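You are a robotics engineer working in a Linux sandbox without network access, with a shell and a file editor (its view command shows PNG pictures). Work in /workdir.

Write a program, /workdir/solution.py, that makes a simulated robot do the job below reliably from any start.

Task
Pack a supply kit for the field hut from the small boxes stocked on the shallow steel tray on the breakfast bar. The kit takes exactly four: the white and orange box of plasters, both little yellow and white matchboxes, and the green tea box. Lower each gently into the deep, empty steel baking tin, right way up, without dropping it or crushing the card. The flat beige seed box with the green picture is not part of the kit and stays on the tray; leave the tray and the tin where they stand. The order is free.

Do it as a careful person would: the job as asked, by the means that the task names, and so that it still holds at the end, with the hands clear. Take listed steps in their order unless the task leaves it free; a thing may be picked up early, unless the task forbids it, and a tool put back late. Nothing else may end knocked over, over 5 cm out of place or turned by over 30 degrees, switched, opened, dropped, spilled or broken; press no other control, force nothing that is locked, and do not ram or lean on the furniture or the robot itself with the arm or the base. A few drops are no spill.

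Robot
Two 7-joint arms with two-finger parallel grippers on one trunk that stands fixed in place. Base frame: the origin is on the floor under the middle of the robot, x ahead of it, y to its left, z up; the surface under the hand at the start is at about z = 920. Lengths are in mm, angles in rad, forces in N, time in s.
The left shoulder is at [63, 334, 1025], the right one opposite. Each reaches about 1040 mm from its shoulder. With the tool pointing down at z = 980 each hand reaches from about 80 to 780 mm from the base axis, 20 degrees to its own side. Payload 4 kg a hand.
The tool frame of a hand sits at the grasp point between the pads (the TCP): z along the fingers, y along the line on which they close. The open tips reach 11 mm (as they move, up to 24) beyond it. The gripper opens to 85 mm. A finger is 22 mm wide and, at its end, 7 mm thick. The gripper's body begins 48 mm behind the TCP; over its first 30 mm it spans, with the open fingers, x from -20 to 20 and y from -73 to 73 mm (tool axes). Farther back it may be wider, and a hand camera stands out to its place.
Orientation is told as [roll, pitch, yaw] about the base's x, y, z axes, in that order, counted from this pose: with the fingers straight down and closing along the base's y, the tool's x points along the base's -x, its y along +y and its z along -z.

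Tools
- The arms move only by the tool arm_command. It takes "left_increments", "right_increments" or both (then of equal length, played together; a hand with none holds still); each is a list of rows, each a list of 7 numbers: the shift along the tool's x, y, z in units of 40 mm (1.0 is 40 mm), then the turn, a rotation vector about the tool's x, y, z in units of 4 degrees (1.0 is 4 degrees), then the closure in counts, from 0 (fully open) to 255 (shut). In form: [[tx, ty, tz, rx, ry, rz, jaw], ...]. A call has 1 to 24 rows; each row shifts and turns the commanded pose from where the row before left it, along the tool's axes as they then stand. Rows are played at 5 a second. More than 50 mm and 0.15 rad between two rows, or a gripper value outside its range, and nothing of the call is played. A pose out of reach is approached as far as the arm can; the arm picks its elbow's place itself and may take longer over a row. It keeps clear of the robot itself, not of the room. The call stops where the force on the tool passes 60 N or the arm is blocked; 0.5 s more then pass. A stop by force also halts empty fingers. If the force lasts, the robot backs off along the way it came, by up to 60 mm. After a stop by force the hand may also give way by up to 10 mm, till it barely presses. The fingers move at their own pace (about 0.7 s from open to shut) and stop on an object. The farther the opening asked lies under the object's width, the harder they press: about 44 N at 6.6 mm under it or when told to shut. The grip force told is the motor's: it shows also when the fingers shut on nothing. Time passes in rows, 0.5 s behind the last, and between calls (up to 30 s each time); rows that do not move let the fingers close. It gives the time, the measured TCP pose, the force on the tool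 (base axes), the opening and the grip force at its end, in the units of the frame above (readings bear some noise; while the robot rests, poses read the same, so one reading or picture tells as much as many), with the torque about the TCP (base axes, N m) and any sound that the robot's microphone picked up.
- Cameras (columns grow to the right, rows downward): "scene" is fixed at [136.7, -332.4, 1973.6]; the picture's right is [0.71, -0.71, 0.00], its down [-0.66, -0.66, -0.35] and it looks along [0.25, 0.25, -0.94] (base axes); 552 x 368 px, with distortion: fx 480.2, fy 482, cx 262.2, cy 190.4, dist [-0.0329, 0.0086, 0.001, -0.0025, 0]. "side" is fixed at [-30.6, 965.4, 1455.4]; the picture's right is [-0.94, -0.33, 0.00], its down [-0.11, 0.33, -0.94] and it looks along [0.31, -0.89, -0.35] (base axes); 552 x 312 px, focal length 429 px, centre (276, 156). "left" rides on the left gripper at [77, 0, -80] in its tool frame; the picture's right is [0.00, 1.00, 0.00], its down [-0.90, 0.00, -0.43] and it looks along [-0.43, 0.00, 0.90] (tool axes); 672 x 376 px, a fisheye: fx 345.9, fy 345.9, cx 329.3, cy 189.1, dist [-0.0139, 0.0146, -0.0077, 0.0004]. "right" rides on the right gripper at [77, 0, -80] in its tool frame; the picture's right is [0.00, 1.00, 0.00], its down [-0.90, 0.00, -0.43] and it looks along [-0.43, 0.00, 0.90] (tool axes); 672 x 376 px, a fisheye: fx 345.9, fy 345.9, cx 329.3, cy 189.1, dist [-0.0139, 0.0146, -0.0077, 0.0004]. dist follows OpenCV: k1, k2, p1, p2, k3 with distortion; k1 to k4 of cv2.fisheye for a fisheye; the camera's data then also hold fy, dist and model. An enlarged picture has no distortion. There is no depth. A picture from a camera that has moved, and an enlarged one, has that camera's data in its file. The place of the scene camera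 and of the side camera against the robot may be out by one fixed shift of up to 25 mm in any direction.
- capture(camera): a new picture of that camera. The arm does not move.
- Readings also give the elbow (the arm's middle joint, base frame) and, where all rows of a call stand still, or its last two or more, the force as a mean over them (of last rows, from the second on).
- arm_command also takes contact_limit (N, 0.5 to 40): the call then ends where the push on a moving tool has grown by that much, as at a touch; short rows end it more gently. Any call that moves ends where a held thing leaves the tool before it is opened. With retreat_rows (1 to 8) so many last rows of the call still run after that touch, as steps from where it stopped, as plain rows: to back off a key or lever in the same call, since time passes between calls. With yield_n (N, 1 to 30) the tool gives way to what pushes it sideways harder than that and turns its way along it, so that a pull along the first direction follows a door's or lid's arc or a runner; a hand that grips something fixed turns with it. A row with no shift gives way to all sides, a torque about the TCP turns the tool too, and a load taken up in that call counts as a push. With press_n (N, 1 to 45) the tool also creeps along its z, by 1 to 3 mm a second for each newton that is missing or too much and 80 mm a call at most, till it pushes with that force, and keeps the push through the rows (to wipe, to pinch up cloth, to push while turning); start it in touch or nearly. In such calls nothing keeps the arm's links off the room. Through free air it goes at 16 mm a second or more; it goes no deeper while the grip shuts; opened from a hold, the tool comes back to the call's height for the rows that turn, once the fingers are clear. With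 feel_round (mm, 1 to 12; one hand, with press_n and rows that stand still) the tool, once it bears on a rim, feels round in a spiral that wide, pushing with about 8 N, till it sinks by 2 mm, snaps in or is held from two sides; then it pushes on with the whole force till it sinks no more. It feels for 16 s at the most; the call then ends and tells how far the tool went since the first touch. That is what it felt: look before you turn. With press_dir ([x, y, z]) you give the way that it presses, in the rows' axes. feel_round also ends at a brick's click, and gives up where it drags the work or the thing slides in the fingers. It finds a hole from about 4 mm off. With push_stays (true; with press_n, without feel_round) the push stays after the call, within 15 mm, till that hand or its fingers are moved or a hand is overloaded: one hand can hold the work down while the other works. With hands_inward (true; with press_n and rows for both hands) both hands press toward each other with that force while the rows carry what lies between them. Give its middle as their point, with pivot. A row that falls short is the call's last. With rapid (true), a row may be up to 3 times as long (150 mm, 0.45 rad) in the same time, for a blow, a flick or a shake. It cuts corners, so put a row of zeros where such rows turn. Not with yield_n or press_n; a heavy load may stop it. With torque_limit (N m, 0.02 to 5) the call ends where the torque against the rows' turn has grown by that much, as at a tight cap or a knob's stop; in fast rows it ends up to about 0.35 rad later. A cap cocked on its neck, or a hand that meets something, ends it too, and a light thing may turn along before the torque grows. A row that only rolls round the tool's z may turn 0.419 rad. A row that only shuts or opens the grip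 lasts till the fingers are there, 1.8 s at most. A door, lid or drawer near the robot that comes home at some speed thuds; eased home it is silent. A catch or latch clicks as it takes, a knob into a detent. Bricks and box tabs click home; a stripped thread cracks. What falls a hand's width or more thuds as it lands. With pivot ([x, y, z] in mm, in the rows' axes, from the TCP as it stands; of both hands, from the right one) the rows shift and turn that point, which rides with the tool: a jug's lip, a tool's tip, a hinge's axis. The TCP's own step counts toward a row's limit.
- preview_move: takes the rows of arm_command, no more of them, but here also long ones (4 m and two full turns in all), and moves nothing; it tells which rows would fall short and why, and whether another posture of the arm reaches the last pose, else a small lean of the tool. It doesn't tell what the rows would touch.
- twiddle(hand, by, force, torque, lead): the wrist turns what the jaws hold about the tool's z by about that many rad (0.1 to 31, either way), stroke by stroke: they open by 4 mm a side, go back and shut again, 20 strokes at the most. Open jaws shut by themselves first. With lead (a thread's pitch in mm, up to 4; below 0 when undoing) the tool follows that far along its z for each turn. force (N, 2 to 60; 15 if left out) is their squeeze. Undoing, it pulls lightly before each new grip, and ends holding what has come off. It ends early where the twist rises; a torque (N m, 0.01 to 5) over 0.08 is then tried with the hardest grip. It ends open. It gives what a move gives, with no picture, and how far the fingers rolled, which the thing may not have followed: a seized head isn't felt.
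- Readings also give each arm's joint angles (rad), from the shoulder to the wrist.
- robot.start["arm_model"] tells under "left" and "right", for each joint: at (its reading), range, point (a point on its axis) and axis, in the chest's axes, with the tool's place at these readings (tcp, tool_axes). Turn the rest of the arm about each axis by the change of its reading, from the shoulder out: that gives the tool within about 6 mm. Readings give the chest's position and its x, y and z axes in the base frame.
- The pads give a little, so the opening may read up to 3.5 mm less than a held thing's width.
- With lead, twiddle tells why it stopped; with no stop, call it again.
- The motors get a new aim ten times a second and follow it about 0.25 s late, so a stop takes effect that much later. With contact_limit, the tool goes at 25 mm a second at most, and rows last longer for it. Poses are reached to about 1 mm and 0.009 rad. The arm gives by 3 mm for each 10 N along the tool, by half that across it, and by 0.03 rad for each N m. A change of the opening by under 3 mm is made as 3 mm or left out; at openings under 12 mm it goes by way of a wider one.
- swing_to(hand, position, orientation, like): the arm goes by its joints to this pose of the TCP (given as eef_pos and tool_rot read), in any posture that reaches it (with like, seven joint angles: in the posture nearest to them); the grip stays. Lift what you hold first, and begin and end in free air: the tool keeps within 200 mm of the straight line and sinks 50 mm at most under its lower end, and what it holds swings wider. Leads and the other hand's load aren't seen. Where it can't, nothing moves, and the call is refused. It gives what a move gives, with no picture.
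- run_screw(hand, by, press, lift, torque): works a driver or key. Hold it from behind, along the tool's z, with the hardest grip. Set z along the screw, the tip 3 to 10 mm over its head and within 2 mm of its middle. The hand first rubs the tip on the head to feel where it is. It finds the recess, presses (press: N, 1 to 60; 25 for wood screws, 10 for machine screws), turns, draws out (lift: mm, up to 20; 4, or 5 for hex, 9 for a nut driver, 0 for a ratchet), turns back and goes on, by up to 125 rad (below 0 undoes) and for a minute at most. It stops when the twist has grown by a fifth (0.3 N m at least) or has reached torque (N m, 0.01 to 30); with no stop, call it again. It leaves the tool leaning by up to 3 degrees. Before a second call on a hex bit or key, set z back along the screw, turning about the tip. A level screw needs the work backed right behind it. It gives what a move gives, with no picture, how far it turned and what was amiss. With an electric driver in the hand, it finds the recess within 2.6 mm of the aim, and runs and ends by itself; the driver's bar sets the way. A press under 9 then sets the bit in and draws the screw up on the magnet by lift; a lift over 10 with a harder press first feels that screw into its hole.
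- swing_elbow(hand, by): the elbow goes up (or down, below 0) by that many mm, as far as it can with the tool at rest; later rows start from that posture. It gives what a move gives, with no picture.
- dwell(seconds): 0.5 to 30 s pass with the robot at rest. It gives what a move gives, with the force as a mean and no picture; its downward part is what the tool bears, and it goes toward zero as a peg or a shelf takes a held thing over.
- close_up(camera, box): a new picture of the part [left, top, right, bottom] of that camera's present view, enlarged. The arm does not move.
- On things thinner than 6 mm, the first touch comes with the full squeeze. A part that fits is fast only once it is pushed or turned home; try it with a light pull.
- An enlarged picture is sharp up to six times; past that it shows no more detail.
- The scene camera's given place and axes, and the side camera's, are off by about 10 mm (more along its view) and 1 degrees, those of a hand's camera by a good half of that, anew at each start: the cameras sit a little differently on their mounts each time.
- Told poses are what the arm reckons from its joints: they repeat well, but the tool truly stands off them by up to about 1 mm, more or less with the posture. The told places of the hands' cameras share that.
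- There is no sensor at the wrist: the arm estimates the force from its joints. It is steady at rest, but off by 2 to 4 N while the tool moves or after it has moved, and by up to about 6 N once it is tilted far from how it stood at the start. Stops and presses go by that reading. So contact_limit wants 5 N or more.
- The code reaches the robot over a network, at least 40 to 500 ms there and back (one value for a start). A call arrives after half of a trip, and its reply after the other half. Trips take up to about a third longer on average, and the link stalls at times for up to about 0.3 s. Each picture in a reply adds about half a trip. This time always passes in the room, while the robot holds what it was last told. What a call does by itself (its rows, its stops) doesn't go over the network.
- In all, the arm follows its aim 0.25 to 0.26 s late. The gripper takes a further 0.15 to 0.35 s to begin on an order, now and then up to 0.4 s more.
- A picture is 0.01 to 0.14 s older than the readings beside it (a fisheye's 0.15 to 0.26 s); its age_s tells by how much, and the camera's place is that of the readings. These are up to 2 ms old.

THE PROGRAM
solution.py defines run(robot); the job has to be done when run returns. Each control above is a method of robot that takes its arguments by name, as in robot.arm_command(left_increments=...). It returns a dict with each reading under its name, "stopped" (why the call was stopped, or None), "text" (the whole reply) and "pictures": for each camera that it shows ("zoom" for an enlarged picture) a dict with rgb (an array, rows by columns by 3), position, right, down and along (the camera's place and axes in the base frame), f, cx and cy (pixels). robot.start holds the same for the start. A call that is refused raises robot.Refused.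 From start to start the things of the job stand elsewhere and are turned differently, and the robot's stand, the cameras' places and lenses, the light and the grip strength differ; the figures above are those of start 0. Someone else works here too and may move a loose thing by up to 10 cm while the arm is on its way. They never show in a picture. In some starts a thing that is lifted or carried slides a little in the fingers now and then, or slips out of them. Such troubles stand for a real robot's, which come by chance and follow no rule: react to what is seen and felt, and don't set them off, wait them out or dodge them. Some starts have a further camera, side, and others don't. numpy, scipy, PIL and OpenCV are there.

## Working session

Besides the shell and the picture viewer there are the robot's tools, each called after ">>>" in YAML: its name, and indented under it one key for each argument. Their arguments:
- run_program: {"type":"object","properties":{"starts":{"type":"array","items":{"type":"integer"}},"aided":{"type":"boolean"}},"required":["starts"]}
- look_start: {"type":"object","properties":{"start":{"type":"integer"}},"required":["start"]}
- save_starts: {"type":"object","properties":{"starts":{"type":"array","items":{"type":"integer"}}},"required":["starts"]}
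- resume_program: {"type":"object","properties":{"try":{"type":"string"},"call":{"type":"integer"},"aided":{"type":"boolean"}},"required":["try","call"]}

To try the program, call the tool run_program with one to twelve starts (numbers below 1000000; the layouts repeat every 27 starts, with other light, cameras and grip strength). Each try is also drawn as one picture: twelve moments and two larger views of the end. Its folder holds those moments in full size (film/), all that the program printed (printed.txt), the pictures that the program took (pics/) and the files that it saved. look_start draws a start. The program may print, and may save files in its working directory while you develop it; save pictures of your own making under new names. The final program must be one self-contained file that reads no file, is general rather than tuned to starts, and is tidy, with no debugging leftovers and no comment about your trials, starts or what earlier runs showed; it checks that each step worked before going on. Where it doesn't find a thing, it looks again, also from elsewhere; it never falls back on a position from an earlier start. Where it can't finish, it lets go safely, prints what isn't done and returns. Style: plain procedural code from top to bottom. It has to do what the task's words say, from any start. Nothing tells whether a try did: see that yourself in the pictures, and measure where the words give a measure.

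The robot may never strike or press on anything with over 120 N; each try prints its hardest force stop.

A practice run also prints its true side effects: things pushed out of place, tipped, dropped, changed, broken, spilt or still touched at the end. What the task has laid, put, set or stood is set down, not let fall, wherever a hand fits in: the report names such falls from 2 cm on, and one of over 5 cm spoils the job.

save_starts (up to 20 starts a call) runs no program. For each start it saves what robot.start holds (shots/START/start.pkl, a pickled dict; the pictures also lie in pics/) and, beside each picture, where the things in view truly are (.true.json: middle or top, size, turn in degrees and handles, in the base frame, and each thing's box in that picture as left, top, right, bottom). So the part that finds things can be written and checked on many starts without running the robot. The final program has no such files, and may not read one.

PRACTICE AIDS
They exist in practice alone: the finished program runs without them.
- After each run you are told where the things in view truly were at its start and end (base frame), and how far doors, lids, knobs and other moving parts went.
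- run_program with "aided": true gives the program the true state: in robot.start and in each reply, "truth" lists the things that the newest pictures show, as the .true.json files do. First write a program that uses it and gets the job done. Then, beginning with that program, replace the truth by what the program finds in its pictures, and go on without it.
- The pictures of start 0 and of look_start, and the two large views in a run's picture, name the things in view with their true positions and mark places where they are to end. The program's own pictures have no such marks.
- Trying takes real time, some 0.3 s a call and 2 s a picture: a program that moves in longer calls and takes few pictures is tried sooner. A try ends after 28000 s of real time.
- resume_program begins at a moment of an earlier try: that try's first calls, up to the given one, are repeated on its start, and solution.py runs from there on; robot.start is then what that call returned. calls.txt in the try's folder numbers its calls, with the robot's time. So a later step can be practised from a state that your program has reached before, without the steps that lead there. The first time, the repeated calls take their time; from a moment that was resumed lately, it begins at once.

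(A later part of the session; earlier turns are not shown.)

```bash
cd /workdir && ls && wc -l src/*.py && cat src/a_head.py src/b_geom.py
```

```text
Q0.pkl
Q1.pkl
R0.pkl
R1.pkl
build.sh
cols.pkl
dev1.py
dev2.py
dev3.py
dev4.py
dev5.py
dev6.py
logsum.py
mont.py
mounts.pkl
o1.txt
o2.txt
pics
plib.py
runs
shots
solution.py
src
start0
summ.py
t1.py
t10.py
t11.py
t12.py
t13.py
t14.py
t14s.py
t1s.py
t1v.py
t2.py
t3.py
t3s.py
t4.py
t4s.py
t5.py
t6.py
t7.py
t8.py
t9.py
tplan.py
tplan2.py
tplan3.py
truthlib.py
v
   57 src/a_head.py
  210 src/b_geom.py
  329 src/c_see.py
  152 src/d_plan.py
  118 src/e_move.py
  294 src/f_main.py
   66 src/x_aided.py
   74 src/z_dev.py
   23 src/z_drop.py
 1323 total
"""Pack the plasters, the tea and both matchboxes from the tray into the baking tin.

Lengths are in mm, angles in rad, forces in N, places in the base frame.
A tool pose is [x, y, z, yaw, lean]: yaw is the heading of the hand camera's side of
the tool, and lean tips the fingers toward that side, so the jaws always close level.
A thing is a dict: kind, x, y, yaw, foot (the height it rests on) and rest (the quarter
turns that take it from right way up to the way it lies).
"""
import cv2
import numpy as np
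from scipy.optimize import least_squares
from scipy.spatial.transform import Rotation

BAR_Z = 920.0
PAN_FLOOR_Z = BAR_Z + 4.0
PAN_CORNER = 25.0
PAN_WALL = 12.0
SIZES = {"plasters": (72, 26, 105), "tea": (120, 60, 70), "matches": (53, 36, 16),
         "seed": (50, 75, 12), "tray": (340, 240, 20), "tin": (320, 220, 50)}
PANS = ("tray", "tin")
RESTS = np.round(Rotation.from_rotvec(np.pi / 2 * np.array(
    [[0, 0, 0], [1, 0, 0], [-1, 0, 0], [0, 1, 0], [0, -1, 0], [2, 0, 0]])).as_matrix())
KIT = ("matches", "matches", "tea", "plasters")

HUE_WINDOWS = ((0, 12, 29, 33), (29, 33, 40, 44), (40, 44, 60, 72), (60, 72, 110, 130))
ORANGE, WOOD, YELLOW, GREEN = np.eye(4)
KEY_COLOURS = {"tea": GREEN, "plasters": ORANGE, "matches": YELLOW, "seed": GREEN}
EVIDENCE = {"tea": (0.6, 0.75, 0.45), "plasters": (0.6, 0.3, 0.47), "matches": (0.6, 0.7, 0.48),
            "seed": (0.6, 0.6, 0.5), "tray": (0.2, 0.3, 0.4), "tin": (0.2, 0.3, 0.4)}
EDGE_WIDTH = 4.0
GOOD_SIGHT = 0.7
BOX_PLAY, PAN_PLAY = 8.0, 15.0
MOUNT_PLAY = np.array([7.0, 7.0, 9.0, 0.012, 0.012, 0.012])
TWISTS = (0.0, 1.5, -1.5)
SIDE_LOOKS = ((1.6, 0.5), (0.0, 0.5), (0.0, -0.3), (-1.6, 0.5))
CALIBRATION_LOOKS = ((0, 380, 0.0), (60, 300, 2.0), (-60, 200, 0.8), (60, 200, -0.8), (-60, 300, -2.0))

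SIDE = {"left": 1.0, "right": -1.0}
UPPER_ARM, FOREARM, WRIST_TO_TCP = 421.0, 314.0, 310.0
FULL_OPENING = 85.2
WIDEST_GRIP = 74.0
PAD_LENGTH = 42.0
SQUEEZE = 4.0
RELEASE = 12.0
HOVER = 45.0
TRAVEL_GAP = 22.0
SET_DOWN_GAP = 28.0
LEANS = np.radians([-15, 0, 15, 25, 35, 45, 55, 65, 75])
RELAY_COST = 4.5
MOST_TRIES = 10
CAMERA_AT = np.array([77.0, 0.0, -80.0])
CAMERA_SIGHT = np.array([-0.3, 0.0, 0.954])
PARK_JOINTS = [-0.96, 0.1, 0.0, 1.3, 0.0, 1.75, 0.96]
CLUTTER_Z = BAR_Z + 130.0
UP = np.array([0.0, 0.0, 1.0, 0.0, 0.0])


# ---------------------------------------------------------------- geometry

def wrap(angle):
    return (angle + np.pi) % (2 * np.pi) - np.pi


def turn_z(yaw):
    """Rotation matrices about the vertical, for one angle or an array of them."""
    c, s, zero = np.cos(yaw), np.sin(yaw), np.zeros(np.shape(yaw))
    rows = [[c, -s, zero], [s, c, zero], [zero, zero, zero + 1]]
    return np.moveaxis(np.array(rows), (0, 1), (-2, -1))


def tool_axes(pose):
    """The tool's x, y and z as the columns of a matrix, for one pose or many."""
    cy, sy = np.cos(pose[..., 3]), np.sin(pose[..., 3])
    cl, sl = np.cos(pose[..., 4]), np.sin(pose[..., 4])
    rows = [[cl * cy, sy, sl * cy], [cl * sy, -cy, sl * sy], [sl, 0 * cy, -cl]]
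    return np.moveaxis(np.array(rows), (0, 1), (-2, -1))


def from_tool(pose, points):
    """Base-frame places of points that ride with the tool."""
    return points @ np.swapaxes(tool_axes(pose), -1, -2) + pose[..., None, :3]


def make_thing(kind, x, y, yaw, foot, rest=RESTS[0]):
    return {"kind": kind, "x": x, "y": y, "yaw": yaw, "foot": foot, "rest": rest, "lost": False, "seen": False}


def extent(thing):
    """Length, width and height of a thing as it lies."""
    return np.abs(thing["rest"]) @ SIZES[thing["kind"]]


def middle(thing):
    return np.array([thing["x"], thing["y"], thing["foot"] + extent(thing)[2] / 2])


def turns_to_go(thing):
    """How many quarter turns in the jaws it takes to stand a box right way up."""
    up = thing["rest"][:, 2]
    if abs(up[2]) > 0.5:
        return 0 if up[2] > 0 else 2
    return 1 if extent(thing)[int(abs(up[0]) > 0.5)] < WIDEST_GRIP else 2


def carried(box, start, end):
    """A box as it lies after a tool that holds it has gone from start to end."""
    turn = tool_axes(end) @ tool_axes(start).T
    rest = np.round(turn_z(-end[3]) @ turn @ turn_z(box["yaw"]) @ box["rest"])
    x, y, z = end[:3] + turn @ (middle(box) - start[:3])
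    return make_thing(box["kind"], x, y, end[3], z - np.abs(rest[2]) @ SIZES[box["kind"]] / 2, rest)


def spot_of(thing):
    return np.array([thing["x"], thing["y"], thing["yaw"]])


def displacement(a, b):
    """How far a thing's ends have gone from one place to another; half a turn is no change."""
    return apart(a, b) + abs(wrap(2 * (a["yaw"] - b["yaw"]))) * extent(a)[:2].max() / 4


def apart(a, b):
    return np.hypot(a["x"] - b["x"], a["y"] - b["y"])


def outline_distance(thing, points):
    """Level distance of points from a thing's outline, negative inside it."""
    radius = PAN_CORNER if thing["kind"] in PANS else 0.0
    half = extent(thing) / 2 - radius
    dx, dy = points[..., 0] - thing["x"], points[..., 1] - thing["y"]
    c, s = np.cos(thing["yaw"]), np.sin(thing["yaw"])
    u, v = np.abs(c * dx + s * dy) - half[0], np.abs(c * dy - s * dx) - half[1]
    return np.hypot(np.maximum(u, 0), np.maximum(v, 0)) + np.minimum(np.maximum(u, v), 0) - radius


def clearance(points, things):
    """Least gap between each set of points and the boxes and pan walls among things."""
    least = np.full(points.shape[:-2], 1000.0)
    for thing in things:
        level = outline_distance(thing, points)
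        if thing["kind"] in PANS:
            level = np.abs(level + PAN_WALL / 2) - PAN_WALL / 2
        above = points[..., 2] - thing["foot"] - extent(thing)[2]
        gap = np.where((level > 0) & (above > 0), np.hypot(level, above), np.maximum(level, above))
        least = np.minimum(least, gap.min(axis=-1))
    return least


def inside(pan, thing):
    return outline_distance(pan, middle(thing)) < 0


def lattice(xs, ys, zs):
    return np.stack(np.meshgrid(xs, ys, zs, indexing="ij"), axis=-1).reshape(-1, 3)


def spread(low, high, step):
    return np.linspace(low, high, int(np.ceil((high - low) / step)) + 1)


def box_points(thing):
    """Base-frame points along the edges of a box and over its underside."""
    half = extent(thing) / 2
    points = lattice(spread(-half[0], half[0], 20), spread(-half[1], half[1], 20),
                     spread(-half[2], half[2], 35))
    points = points[((np.abs(points) > half - 0.1).sum(axis=1) >= 2) | (points[:, 2] < 0.1 - half[2])]
    return points @ turn_z(thing["yaw"]).T + middle(thing)


def tip_reach(opening):
    """How far the fingertips stand beyond the TCP; their linkage swings them out as they close."""
    return np.sqrt(57.15 ** 2 - (opening / 2 - 5) ** 2) - 32.5


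def gripper_points(opening):
    """Tool-frame points over the fingers, the gripper's body, its cameras and the wrist."""
    tip, pad = tip_reach(opening), opening / 2
    parts = []
    for half, thick, z in ((11, 8, tip), (11, 12, tip - 15), (11, 17, tip - 30), (14, 31, tip - 43)):
        ys = spread(pad, pad + thick, 16)
        parts.append(lattice([-half, half], np.r_[-ys, ys], [z]))
    for half_x, half_y, z in ((20, min(73, pad + 45), -48), (20, 73, -63), (30, 73, -80),
                              (38, 45, -95), (40, 40, -120), (46, 40, -145), (48, 40, -175),
                              (48, 40, -210), (48, 40, -250), (55, 60, -310)):
        parts.append(lattice([-half_x, half_x], spread(-half_y, half_y, 22), [z]))
    parts.append(lattice([0], spread(-pad - 30, pad + 30, 22), [-48]))
    parts.append(lattice([55, 78, 100], [-22, 0, 22], [-70, -105]))
    parts.append(lattice([75, 100], [-48, -16, 16, 48], [-145]))
    return np.concatenate(parts)


def hand_points():
    """Tool-frame points over an empty hand, whatever its opening."""
    return np.r_[gripper_points(FULL_OPENING), gripper_points(35)]


def shoulder(hand):
    return np.array([60.0, 330.0 * SIDE[hand], 1025.0])


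def heading(hand, pose):
    """Direction from the shoulder to the tool, seen from above."""
    return np.arctan2(pose[..., 1] - shoulder(hand)[1], pose[..., 0] - shoulder(hand)[0])


def in_reach(hand, pose, leeway=0):
    """Whether the arm takes these poses with its elbow up and its joints off their stops."""
    axes = tool_axes(pose)
    arm = pose[..., :3] - WRIST_TO_TCP * axes[..., 2] - shoulder(hand)
    length = np.linalg.norm(arm, axis=-1)
    cosine = (FOREARM ** 2 + length ** 2 - UPPER_ARM ** 2) / (2 * FOREARM * length)
    slope = np.arcsin(arm[..., 2] / length) - np.arccos(np.clip(cosine, -1, 1))
    out = np.arctan2(arm[..., 1], arm[..., 0])
    forearm = np.stack([np.cos(slope) * np.cos(out), np.cos(slope) * np.sin(out), np.sin(slope)], -1)
    along = np.einsum("...i,...ij->...j", forearm, axes)
    bend = np.degrees(np.arccos(np.clip(along[..., 2], -1, 1)))
    roll = np.degrees(np.arctan2(along[..., 1], along[..., 0]))
    return ((length > 310 - 2 * leeway) & (length < 722 + leeway / 2) & (arm[..., 0] > 130 - 3 * leeway)
            & (np.hypot(arm[..., 0], arm[..., 1]) > 200 - 4 * leeway)
            & (bend > 20 - leeway) & (bend < 110 + leeway / 2) & (np.abs(roll) < 148 + leeway))


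def drawn_in(hand, poses):
    """The poses, each drawn level toward the shoulder as far as it takes to be in reach."""
    inward = shoulder(hand) - poses[:, :3] + WRIST_TO_TCP * tool_axes(poses)[..., 2]
    inward = np.c_[inward[:, :2] / np.hypot(inward[:, :1], inward[:, 1:2]), np.zeros((len(poses), 3))]
    options = poses + np.arange(0, 200, 2)[:, None, None] * inward
    return options[in_reach(hand, options, 10).argmax(axis=0), np.arange(len(poses))]


def between(hand, start, end, shares):
    """Poses along the way from start to end; the wrist never turns through its dead zone."""
    start, end = start.copy(), end.copy()
    for pose in (start, end):
        pose[3] = heading(hand, pose) + wrap(pose[3] - heading(hand, pose))
    return start + np.outer(shares, end - start)


def at_height(pose, z):
    return pose + (z - pose[2]) * UP


def route(hand, start, end, points, things):
    """Waypoints up, across and down that keep the tool's points clear of things, or None."""
    for z in min(start[2], end[2]) + np.arange(0, 260, 10):
        waypoints = [start, at_height(start, max(z, start[2])), at_height(end, max(z, end[2])), end]
        legs = np.array([drawn_in(hand, between(hand, a, b, np.linspace(0, 1, 24)))
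                         for a, b in zip(waypoints, waypoints[1:])])
        placed = from_tool(legs, points)
        gaps = np.minimum(clearance(placed, things), placed[..., 2].min(axis=-1) - PAN_FLOOR_Z)
        if gaps[1].min() > TRAVEL_GAP and gaps[0].min() > min(gaps[0, 0] - 1, 4) \
                and gaps[2].min() > min(gaps[2, -1] - 1, 4):
            return list(legs[:, -1]) if in_reach(hand, legs[:, 1:], 14).all() else None
    return None


def look_pose(hand, spot, distance, twist, slant):
    """A pose over the clutter whose camera sees spot from about that far, that way round and that far off plumb."""
    turn, lean, extra = lattice(np.radians(np.arange(-120, 121, 15)), np.radians(np.arange(0, 66, 5)), [0, 30, 60, 100]).T
    poses = np.c_[np.zeros((len(turn), 3)), heading(hand, spot) + turn, lean]
    cameras = CAMERA_AT + np.outer(distance + extra, CAMERA_SIGHT)
    poses[:, :3] = spot - np.einsum("nij,nj->ni", tool_axes(poses), cameras)
    usable = in_reach(hand, poses) & (from_tool(poses, hand_points())[..., 2].min(axis=1) > CLUTTER_Z)
    cost = np.abs(lean - 0.3 - slant) + 0.4 * np.abs(turn - twist) + extra / 200
    return poses[usable][cost[usable].argmin()] if usable.any() else None
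```

```bash
cd /workdir && cat src/c_see.py
```

```text
# ---------------------------------------------------------------- seeing

def white_balanced(rgb):
    """A picture scaled so that its nearly grey parts, mostly steel, are grey."""
    pixels = rgb[::6, ::6].reshape(-1, 3)
    pixels = pixels[(pixels.max(axis=1) > 0.2) & (pixels.max(axis=1) < 0.96)]
    gains = np.ones(3, np.float32)
    for limit in (0.25, 0.12):
        grey = (pixels * gains)[np.ptp(pixels * gains, axis=1) < limit * pixels.max(axis=1)]
        if len(grey) > 100:
            gains = gains / np.median(grey / grey.mean(axis=1, keepdims=True), axis=0)
    return rgb * gains


def colour_layers(rgb):
    """How orange, wood-coloured, yellow and green each pixel is, from 0 to 1."""
    hue, saturation, _ = cv2.split(cv2.cvtColor(rgb, cv2.COLOR_RGB2HSV))
    hue = hue - np.interp(rgb[..., 0], [0.92, 0.98], [0, 6])  # Overexposed reds drift toward yellow.
    shares = np.dstack([np.interp(hue, window, [0, 1, 1, 0]) for window in HUE_WINDOWS])
    return (shares * np.interp(saturation, [0.06, 0.42], [0, 1])[..., None]).astype(np.float32)


def edge_layers(rgb):
    """The cosine and sine of twice each edge's direction, weighed by how it stands out nearby."""
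    across, down = (cv2.Sobel(np.sqrt(rgb), -1, dx, 1 - dx) / 8 for dx in (1, 0))
    strength = cv2.dilate(np.sqrt((across ** 2 + down ** 2).sum(axis=-1)), np.ones((5, 5)))
    layers = np.dstack([(down ** 2 - across ** 2).sum(axis=-1), -2 * (across * down).sum(axis=-1)])
    return layers / (strength[..., None] + 0.008) ** 2


def make_view(picture, tool):
    """A picture made ready for fitting; tool is the axes of the hand that bears the camera."""
    rgb = white_balanced(cv2.GaussianBlur(picture["rgb"].astype(np.float32) / 255, (0, 0), 1.0))
    return dict(picture, tool=tool, colours=colour_layers(rgb), edges=edge_layers(rgb),
                clear=np.pad(np.ones(np.subtract(rgb.shape[:2], 6), np.float32), 3))


def mounted(view, mount):
    """A view with its camera's told place and axes put right by mount, a shift and a turn in the tool frame."""
    turn = Rotation.from_rotvec(view["tool"] @ mount[3:]).as_matrix()
    return dict(view, at=view["position"] + view["tool"] @ mount[:3],
                axes=turn @ np.transpose([view["right"], view["down"], view["along"]]))


def project(view, points):
    """Pixel places of base-frame points."""
    x, y, z = np.moveaxis(((points - view["at"]) @ view["axes"]).astype(np.float32), -1, 0)
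    k = np.r_[view.get("dist", []), np.zeros(5)].tolist()
    if view.get("model") == "fisheye":
        radius = np.hypot(x, y) + 1e-6
        angle = np.minimum(np.arctan2(radius, z), 1.4)
        scale = angle * np.polyval([k[3], k[2], k[1], k[0], 1], angle ** 2) / radius
        x, y = x * scale, y * scale
    else:
        x, y = np.clip([x, y] / np.maximum(z, 1), -1.3, 1.3)
        square = x * x + y * y
        scale = np.polyval([k[4], k[1], k[0], 1], square) + 2 * k[2] * y + 2 * k[3] * x
        x, y = x * scale + k[3] * square, y * scale + k[2] * square
    return np.stack([x * view["f"] + view["cx"], y * view.get("fy", view["f"]) + view["cy"]], -1).astype(np.float32)


def sample(layers, pixels):
    return cv2.remap(layers, pixels, None, cv2.INTER_LINEAR)


def covered(view, bodies):
    """A view with the outlines of these sets of points marked as hidden."""
    clear = view["clear"].copy()
    for points in bodies:
        outline = cv2.convexHull(project(view, points).round().astype(np.int32))
        cv2.fillConvexPoly(clear, outline, 0)
        cv2.polylines(clear, [outline], True, 0, 5)
    return dict(view, clear=clear)


def box_print(kind, points, normals):
    """How much of its key colour a box shows at these points of its own frame."""
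    x, y, z = points.T
    top, front = normals[:, 2] > 0, normals[:, 1] < 0
    if kind == "tea":
        label, brand = front & (np.hypot(x / 53, z / 22) < 1), front & (np.abs(x) < 19) & (z > 22)
        return 1.0 - label - 0.3 * brand
    if kind == "matches":
        return 1.0 - (top & (y > 0.1 * x - 4.5))
    if kind == "seed":
        return 0.85 * (top & (np.hypot((x + 4) / 19, (y + 9) / 17) < 1))
    band = (z > 48.5) | (z < -3) & ~((np.abs(x * normals[:, 1] + 8) < 18) & (z > -34))
    name = (np.abs(z - 19) < 6) & (np.abs(x) < 29)
    return (normals[:, 1] != 0) * (band + 0.3 * name) + 0.3 * (top & (np.abs(x) < 19) & (np.abs(y - 1) < 8))


def box_pattern(kind, rest, count):
    """About count patches of a box's faces, and marks along its edges, as it lies round its middle."""
    half = np.array(SIZES[kind]) / 2 - (kind == "plasters")
    area = 8 * (half @ np.roll(half, 1)) / count
    patches, normals, marks, runs, flanks = [], [], [], [], []
    for axis in range(3):
        order = np.arange(round(4 * half.prod() / half[axis] / area)) + 0.5
        scatter = np.c_[order / len(order), order * 0.618034 % 1] * 2 - 1
        for side in (-1, 1):
            patches.append(np.insert(scatter, axis, side, axis=1) * half)
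            normals.append(np.tile(side * np.eye(3)[axis], (len(order), 1)))
        stops = np.linspace(-1, 1, 2 * max(2, round(2 * half[axis] / np.sqrt(area))) + 1)[1::2]
        edge = lattice(*[stops if k == axis else [-1, 1] for k in range(3)])
        marks.append(edge * half)
        runs.append(np.tile(np.eye(3)[axis] * 2 * half[axis] / len(stops), (len(edge), 1)))
        flanks.append(edge[:, None] * np.delete(np.eye(3), axis, axis=0))
    patches, normals, marks, runs, flanks = map(np.concatenate, (patches, normals, marks, runs, flanks))
    shares = box_print(kind, patches, normals)
    return {"patches": patches @ rest.T, "normals": normals @ rest.T, "area": area,
            "colours": np.outer(shares, KEY_COLOURS[kind]), "bias": -shares,
            "telling": (1 - (WOOD + YELLOW) * (kind == "seed")) / 2,
            "marks": marks @ rest.T, "runs": runs @ rest.T, "flanks": flanks @ rest.T}


def pan_pattern(kind, count):
    """The rim of a pan, with bare steel just inside it and the wooden bar just outside."""
    half = np.array(SIZES[kind]) / 2
    turns = np.radians(np.add.outer(np.arange(0, 360, 90), np.arange(0, 91, 15)).ravel())
    corners = np.repeat([[1, 1], [-1, 1], [-1, -1], [1, -1]], 7, axis=0) * (half[:2] - PAN_CORNER)
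    outline = corners + PAN_CORNER * np.c_[np.cos(turns), np.sin(turns)]
    outline = np.r_[outline, outline[:1]]
    lengths = np.r_[0, np.cumsum(np.linalg.norm(np.diff(outline, axis=0), axis=1))]
    stops = np.linspace(0, lengths[-1], count // 4 + 1)
    rim = np.transpose([np.interp(stops, lengths, values) for values in (*outline.T, 0 * lengths + half[2])])
    marks, runs = (rim[1:] + rim[:-1]) / 2, np.diff(rim, axis=0)
    outward = np.cross(runs, [0, 0, 1]) / np.linalg.norm(runs, axis=1, keepdims=True)
    offsets = np.array([-26, -8, -2, 2, 8, 18])
    patches = (marks + offsets[:, None, None] * outward).reshape(-1, 3)
    wood = np.outer(np.repeat(offsets > 0, len(marks)), WOOD)
    return {"patches": patches, "normals": np.tile(UP[:3], (len(patches), 1)), "area": 5 * stops[1],
            "colours": wood, "bias": 0.0, "telling": WOOD,
            "marks": marks, "runs": runs, "flanks": np.tile(UP[:3], (len(marks), 1, 1))}


def pattern(thing, count):
    return pan_pattern(thing["kind"], count) if thing["kind"] in PANS else box_pattern(thing["kind"], thing["rest"], count)


def compare(view, model, height, spots):
    """How a pattern with its middle at that height agrees with a view at each of spots, rows of x, y and yaw.

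    Gives a score, the share of the pattern in sight, the share of its colours that
    is found and the share of its edges that is found.
    """
    turns = np.swapaxes(turn_z(spots[:, 2]), 1, 2)
    places = np.c_[spots[:, :2], np.full(len(spots), height)][:, None]
    eyes = (view["at"] - places) @ np.swapaxes(turns, 1, 2)
    sights = eyes - model["patches"]
    areas = model["area"] * np.clip((sights * model["normals"]).sum(-1) / np.linalg.norm(sights, axis=-1), 0, None)
    pixels = project(view, model["patches"] @ turns + places)
    seen, colours = areas * model.get("open_patches", 1) * sample(view["clear"], pixels), sample(view["colours"], pixels)
    matched = np.minimum(colours, 1.5 * model["colours"]).sum(-1)
    score = (seen * (2 * matched - colours @ model["telling"] + model["bias"])).sum(-1)
    found = (seen * matched).sum(-1) / (seen @ model["colours"].sum(-1) + 1)

    sights = eyes - model["marks"]
    sights /= np.linalg.norm(sights, axis=-1, keepdims=True)
    facing = np.clip((sights[:, :, None] * model["flanks"]).sum(-1).max(-1) / 0.35, 0, 1)
    pixels = project(view, model["marks"] @ turns + places)
    run = project(view, (model["marks"] + model["runs"] / 4) @ turns + places) - pixels
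    angle, edges = 2 * np.arctan2(run[..., 1], run[..., 0]), sample(view["edges"], pixels)
    support = np.sqrt(np.clip(edges[..., 0] * np.cos(angle) + edges[..., 1] * np.sin(angle), 0, None))
    lengths = facing * np.linalg.norm(np.cross(sights, model["runs"]), axis=-1)
    lengths *= model.get("open_marks", 1) * sample(view["clear"], pixels)
    score += EDGE_WIDTH * (lengths * (support - 0.2)).sum(-1)
    return score, seen.sum(-1) / (areas.sum(-1) + 1), found, (lengths * support).sum(-1) / (lengths.sum(-1) + 1)


def unhidden_pattern(view, thing, others):
    """A thing's pattern with a note of the parts that no other thing hides from the camera."""
    model = pattern(thing, 500)
    for name in ("patches", "marks"):
        points = model[name] @ turn_z(thing["yaw"]).T + middle(thing)
        rays = (view["at"] - points) / np.linalg.norm(view["at"] - points, axis=1, keepdims=True)
        model["open_" + name] = clearance(points[:, None] + np.arange(6, 180, 6)[:, None] * rays[:, None], others) > 0
    return model


def neighbours(thing, spots, step):
    """Each of spots, followed by its shifts and turns that move a thing's ends by step."""
    moves = lattice([0, -1, 1], [0, -1, 1], np.array([0, -1, 1]) * 2 / extent(thing)[:2].max())
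    return (np.reshape(spots, (-1, 1, 3)) + step * moves).reshape(-1, 3)


def refined(view, thing, others, step):
    """A thing shifted and turned, in ever smaller steps, to where it agrees best with a view."""
    model, spot = unhidden_pattern(view, thing, others), spot_of(thing)
    for _ in range(40):
        spots = neighbours(thing, spot, step)
        results = np.array(compare(view, model, middle(thing)[2], spots))
        best = results[0].argmax()
        spot, step = spots[best], step if best else step / 2
        if step < 0.2:
            break
    return dict(thing, **dict(zip(("x", "y", "yaw", "score", "in_sight", "colour", "outline"), (*spot, *results[:, best]))))


def convincing(fit):
    least_sight, least_colour, least_outline = EVIDENCE[fit["kind"]]
    return fit["in_sight"] > least_sight and fit["colour"] > least_colour and fit["outline"] > least_outline


def merit(fit):
    return convincing(fit), fit["score"] - 0.04 * turns_to_go(fit) * abs(fit["score"])


def preferred(fit, rival):
    """The rival of a fit if it is clearly better, else the fit."""
    return rival if merit(rival) > merit(dict(fit, score=fit["score"] + 0.05 * abs(fit["score"]))) else fit


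def best_fit(view, thing, others, spots, step):
    """The best fit of a thing that starts from one of spots, which lie step apart."""
    model = pattern(thing, 150)
    for count in (min(len(spots) // 12, 120), min(len(spots) // 24, 30), 3):
        scores, in_sight, colour, _ = np.hstack([compare(view, model, middle(thing)[2], part)
                                                 for part in np.array_split(spots, len(spots) // 500 + 1)])
        scores -= 1e5 * (in_sight < 0.35) + 1e4 * (colour < 0.25)
        best = []
        for _ in range(count):
            best.append(spots[scores.argmax()])
            scores[(np.hypot(*(spots - best[-1])[:, :2].T) < 0.8 * step + 2)
                   & (np.abs(wrap(spots[:, 2] - best[-1][2])) < 0.2)] = -np.inf
        step /= 2
        spots = neighbours(thing, best, step)
    fits = [refined(view, dict(thing, x=x, y=y, yaw=yaw), others, 2) for x, y, yaw in best]
    return max(fits, key=merit)


def around(thing, reach, step, turns):
    offsets = np.arange(-reach, reach + 1, step)
    return spot_of(thing) + lattice(offsets, offsets, np.radians(turns))


def tracked(view, thing, others):
    """The best fit of a thing close to its last place."""
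    step = max(SIZES[thing["kind"]]) // 20 + 1
    return best_fit(view, thing, others, around(thing, 4 * step, step, [-6, 0, 6]), step)


def search_box(view, box, others):
    """The best fit of a box anywhere round its last place."""
    key, box = KEY_COLOURS[box["kind"]], dict(box, foot=PAN_FLOOR_Z)
    view = covered(view, [box_points(other) for other in others if KEY_COLOURS.get(other["kind"]) is key])
    layer = (view["clear"] * (view["colours"] @ key)).astype(np.float32)
    step = max(SIZES[box["kind"]]) // 12 + 1
    places = around(box, 190, step, [0]) * [1, 1, 0]
    offsets, heights = [-2 * step, 0, 2 * step], PAN_FLOOR_Z + extent(box)[2] * np.array([0.2, 0.6, 1])
    probes = project(view, places[:, None] + lattice(offsets, offsets, heights))
    likely = places[np.argsort(-sample(layer, probes).sum(axis=1))[:200]]
    spots = (likely[:, None] + lattice([0], [0], np.radians(np.arange(0, 360, 15)))).reshape(-1, 3)
    fit = best_fit(view, box, others, spots, step)
    if any(inside(other, fit) for other in others if other["kind"] in PANS):
        return fit
    return tracked(view, dict(fit, foot=BAR_Z), others)


def search_fallen(views, box, others):
    """The fit of a box, lying in any way round its last place, that agrees best with all of several views."""
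    fits = [search_box(view, dict(box, rest=rest), others) for rest in RESTS for view in views]
    for fit in fits:
        height, spots = middle(fit)[2], neighbours(fit, spot_of(fit), 1.5)
        fit["score"] = sum(compare(view, unhidden_pattern(view, fit, others), height, spots)[0].max()
                           for view in views)
    return max(fits, key=merit)


def search_pans(view):
    """The pans that a view shows; the tray is the one with printed boxes in it."""
    spots = lattice(np.arange(280, 900, 24), np.arange(-620, 621, 24), np.radians(np.arange(0, 180, 10)))
    pans = {}
    for _ in PANS:
        pan = best_fit(view, make_thing("tin", 0, 0, 0, BAR_Z), [], spots, 24)
        floor = lattice(np.arange(-140, 141, 7), np.arange(-90, 91, 7), [0]) @ turn_z(pan["yaw"]).T + middle(pan)
        if (sample(view["colours"], project(view, floor[None])) @ (YELLOW + GREEN) > 0.6).mean() > 0.03:
            pan = refined(view, dict(pan, kind="tray"), [], 12)
        if convincing(pan):
            pans.setdefault(pan["kind"], pan)
        spots = spots[outline_distance(pan, spots) > 90]
    return pans


def refit_box(view, box, others, wanted):
    """Where a view shows a box, or None; the search widens for a wanted box and for one that seems to have gone."""
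    if box["lost"]:
        fit = search_box(view, box, others) if wanted else None
        return fit if fit and convincing(fit) else None
    fit = refined(view, box, others, 2)
    if wanted or fit["in_sight"] > 0.8 and not (convincing(fit) and displacement(fit, box) < 6):
        fit = preferred(fit, max(tracked(view, box, others), search_box(view, box, others), key=merit))
    return fit if convincing(fit) else None


def refit_pan(view, pan, others, wanted):
    """Where a view shows a pan, or None; it takes a sight of most of its rim to place it anew."""
    fit = refined(view, pan, others, 2)
    in_place = convincing(fit) and displacement(fit, pan) < PAN_PLAY
    if wanted or fit["in_sight"] > 0.5 and not in_place:
        best = preferred(fit, best_fit(view, pan, others, around(pan, 120, 20, np.arange(-30, 31, 10)), 20))
        if convincing(best) and best["in_sight"] > GOOD_SIGHT:
            return best
    return fit if in_place else None


def seen_anew(view, box, mount):
    """A box moved to where the same sighting of its top puts it under another camera mount."""
    top = np.array([box["x"], box["y"], box["foot"] + extent(box)[2]])
    anew = mounted(view, mount)
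    ray = anew["axes"] @ view["axes"].T @ (top - view["at"])
    x, y, _ = anew["at"] + ray * (top[2] - anew["at"][2]) / ray[2]
    return dict(box, x=x, y=y)


def mount_from(sightings):
    """The camera mount under which sightings of the same boxes from several poses agree best, or None."""
    pairs = [(i, j) for i, (_, a) in enumerate(sightings) for j, (_, b) in enumerate(sightings[:i])
             if a["kind"] == b["kind"] and apart(a, b) < 55]
    if len(pairs) < 6:
        return None

    def disagreement(mount):
        places = np.array([spot_of(seen_anew(view, box, mount))[:2] for view, box in sightings])
        return np.r_[np.diff(places[np.array(pairs)], axis=1).ravel(), mount / MOUNT_PLAY]

    rough = least_squares(disagreement, np.zeros(6), x_scale=MOUNT_PLAY, loss="soft_l1", f_scale=2).x
    return least_squares(disagreement, rough, x_scale=MOUNT_PLAY, loss="cauchy", f_scale=2).x
```

```bash
cd /workdir && cat src/d_plan.py
```

```text
# ---------------------------------------------------------------- planning

def shortfall(gap, wanted):
    """Cost of a gap that is tighter than wanted."""
    return 2.0 * np.clip(1 - gap / wanted, 0, None) ** 2


def posture_cost(hand, poses):
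    return 0.3 * (wrap(poses[..., 3] - heading(hand, poses)) / 2) ** 4


def exposure(points, pans):
    """Cost of low gripper parts beyond the pans and the strip between them, where clutter may stand."""
    tray, tin = pans["tray"], pans["tin"]
    start, run = middle(tray)[:2], middle(tin)[:2] - middle(tray)[:2]
    share = np.clip((points[..., :2] - start) @ run / (run @ run), 0, 1)
    strip = np.linalg.norm(points[..., :2] - start - share[..., None] * run, axis=-1) - 120
    beyond = np.minimum(np.minimum(outline_distance(tray, points), outline_distance(tin, points)), strip)
    return np.clip(np.minimum(beyond, CLUTTER_Z - points[..., 2]), 0, None).max(axis=-1) / 15


def too_deep(box, width, poses):
    """Whether a box reaches past the pads to where the fingers' linkage would pinch it."""
    return clearance(from_tool(poses, lattice(spread(-20, 20, 5), [0], [tip_reach(width) - PAD_LENGTH])), [box]) < 0


def grasp_poses(box, quarter, lean, shift, skew):
    """Tool poses with the pads on the upper part of a box, shift of its length off the middle."""
    size = extent(box)
    length, width, depth = size[quarter % 2], size[1 - quarter % 2], min(17.0, size[2] / 2)
    yaw = box["yaw"] + quarter * np.pi / 2
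    places = middle(box) + [0, 0, size[2] / 2 - depth] + np.multiply.outer(shift * length, turn_z(yaw)[:, 0])
    poses = np.c_[places, yaw + skew, lean]
    poses[:, :3] -= (tip_reach(width) - depth) * tool_axes(poses)[..., 2]
    for _ in range(4):
        poses[:, :3] -= 3 * too_deep(box, width, poses)[:, None] * tool_axes(poses)[..., 2]
    tips = from_tool(poses, lattice([-11, 11], [0], [tip_reach(width - SQUEEZE)]))
    poses[:, 2] += np.clip(box["foot"] + 2.5 - tips[..., 2].min(axis=-1), 0, None)
    return poses


def grasps(box, others, pans):
    """All ways of taking a box that are in reach and touch nothing else, cheapest first."""
    lean, shift, skew = lattice(LEANS, [0, -0.15, 0.15, -0.3, 0.3], [0, -0.17, 0.17]).T
    found = []
    for quarter in range(4):
        width = extent(box)[1 - quarter % 2]
        if width > WIDEST_GRIP:
            continue
        poses = grasp_poses(box, quarter, lean, shift, skew)
        for opening in {min(width + slack, FULL_OPENING) for slack in (24, 12)}:
            wide, narrow = from_tool(poses, gripper_points(opening)), from_tool(poses, gripper_points(width + 10))
            points = np.concatenate([wide, narrow], axis=1)
            gap = clearance(points, others + list(pans.values()))
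            free = (gap > 2) & (points[..., 2].min(axis=-1) > box["foot"] + 2)
            free &= (clearance(wide, [box]) > 4) & ~too_deep(box, width, poses)
            cost = ((lean / 0.8) ** 2 + 0.5 * (lean < 0) + (shift / 0.25) ** 2 + 3 * (skew != 0) + width / 80
                    + shortfall(gap, 12) + shortfall(opening - width, 24) + exposure(points, pans))
            for hand in SIDE:
                for k in np.flatnonzero(free & in_reach(hand, poses) & in_reach(hand, poses + 40 * UP, 14)):
                    found.append({"box": dict(box, yaw=box["yaw"] + skew[k]), "hand": hand, "pose": poses[k],
                                  "width": width, "opening": opening, "cost": cost[k] + posture_cost(hand, poses[k])})
    return sorted(found, key=lambda grasp: grasp["cost"])


def followed(plan, box, others, pans):
    """A plan with its grasp set to where the box now stands, or None if that grasp no longer fits."""
    def change(grasp):
        move = grasp["pose"] - plan["pose"]
        return (np.linalg.norm(move[:3]) + 50 * (abs(wrap(move[3])) + abs(move[4]))
                + abs(grasp["opening"] - plan["opening"]))

    alike = [grasp for grasp in grasps(box, others, pans) if grasp["hand"] == plan["hand"] and change(grasp) < 12]
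    return dict(plan, **min(alike, key=lambda grasp: change(grasp) + 20 * grasp["cost"])) if alike else None


def held_points(grasp):
    """Tool-frame points of a box in the jaws."""
    return (box_points(grasp["box"]) - grasp["pose"][:3]) @ tool_axes(grasp["pose"])


def carry_route(grasp, start, end, things):
    return route(grasp["hand"], start, end + SET_DOWN_GAP * UP,
                 np.r_[gripper_points(grasp["width"]), held_points(grasp)], things)


def best_place(grasp, start, lean, target, others, pans):
    """The best tool pose that stands a held box in the pan named target, and its cost; or None."""
    hand, pan, held = grasp["hand"], pans[target], held_points(grasp)
    half = extent(pan) / 2 - 30
    spots = lattice(spread(-half[0], half[0], 12), spread(-half[1], half[1], 12), np.radians(np.arange(0, 360, 15)))
    spots[:, :2] = spots[:, :2] @ turn_z(pan["yaw"])[:2, :2].T + middle(pan)[:2]
    poses = np.c_[spots[:, :2], np.zeros(len(spots)), spots[:, 2] + pan["yaw"], np.full(len(spots), lean)]
    poses[:, :3] -= tool_axes(poses) @ held.mean(axis=0)
    poses[:, 2] += PAN_FLOOR_Z - from_tool(poses[0], held)[:, 2].min()
    gripper = gripper_points(min(grasp["width"] + RELEASE, FULL_OPENING))
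    if from_tool(poses[0], gripper)[:, 2].min() < PAN_FLOOR_Z + 1.5:
        return None
    # The tin is filled from its far end, which leaves room and a free way in; on the tray, nearer is better.
    homeward = np.linalg.norm(spots[:, :2] - middle(pans["tin"])[:2] * [0, 1], axis=1)
    lengthwise = turn_z(pan["yaw"])[:2, 0]
    outward = (spots[:, :2] - middle(pan)[:2]) @ lengthwise * np.copysign(1, lengthwise @ [0.8, -0.6])
    cost = 0.7 - outward / 150 if target == "tin" else (homeward - homeward.min()) / 100
    cost += 0.3 * np.abs(np.sin(2 * spots[:, 2])) + posture_cost(hand, poses)
    keep = in_reach(hand, poses) & in_reach(hand, poses + 50 * UP, 10)
    things = others + list(pans.values())
    for points in (held, gripper):
        poses, cost = poses[keep], cost[keep]
        placed = from_tool(poses, points)
        gap = clearance(placed, things)
        cost, keep = cost + shortfall(gap, 22) + exposure(placed, pans), gap > 4
    poses, cost = poses[keep], cost[keep]
    for k in np.argsort(cost)[:4]:
        if carry_route(grasp, start, poses[k], things):
            return poses[k], cost[k]
    return None


def plan_move(box, others, pans, target, turns_left):
    """The cheapest grasp and place that bring a box into a pan, that many quarter turns short of upright."""
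    best, tries = None, 0
    for grasp in grasps(box, others, pans):
        if tries == 40 or best and grasp["cost"] > best["cost"] - 0.5:
            break
        for lean in grasp["pose"][4] + np.array([0, np.pi / 2, -np.pi / 2]):
            result = carried(grasp["box"], grasp["pose"], np.r_[grasp["pose"][:4], lean])
            if turns_to_go(result) != turns_left or not LEANS[0] - 0.01 < lean < LEANS[-1] + 0.01:
                continue
            tries += 1
            found = best_place(grasp, grasp["pose"], lean, target, others, pans)
            if found and (best is None or grasp["cost"] + found[1] < best["cost"]):
                best = dict(grasp, target=target, place=found[0], cost=grasp["cost"] + found[1])
            break
    return best


def plan_step(box, others, pans):
    """The move that takes an upright box into the tin, or a fallen one a quarter turn nearer upright on the tray."""
    to_go = turns_to_go(box)
    return plan_move(box, others, pans, "tray" if to_go else "tin", max(to_go - 1, 0))


def plan_box(box, others, pans):
    """The next move for a box; if its next step is awkward, that is to a handier place on the tray."""
    direct = plan_step(box, others, pans)
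    if direct and direct["cost"] < RELAY_COST:
        return direct
    relay = plan_move(box, others, pans, "tray", turns_to_go(box))
    onward = relay and plan_step(carried(relay["box"], relay["pose"], relay["place"]), others, pans)
    return relay if onward and (direct is None or onward["cost"] < direct["cost"] - 2) else direct
```

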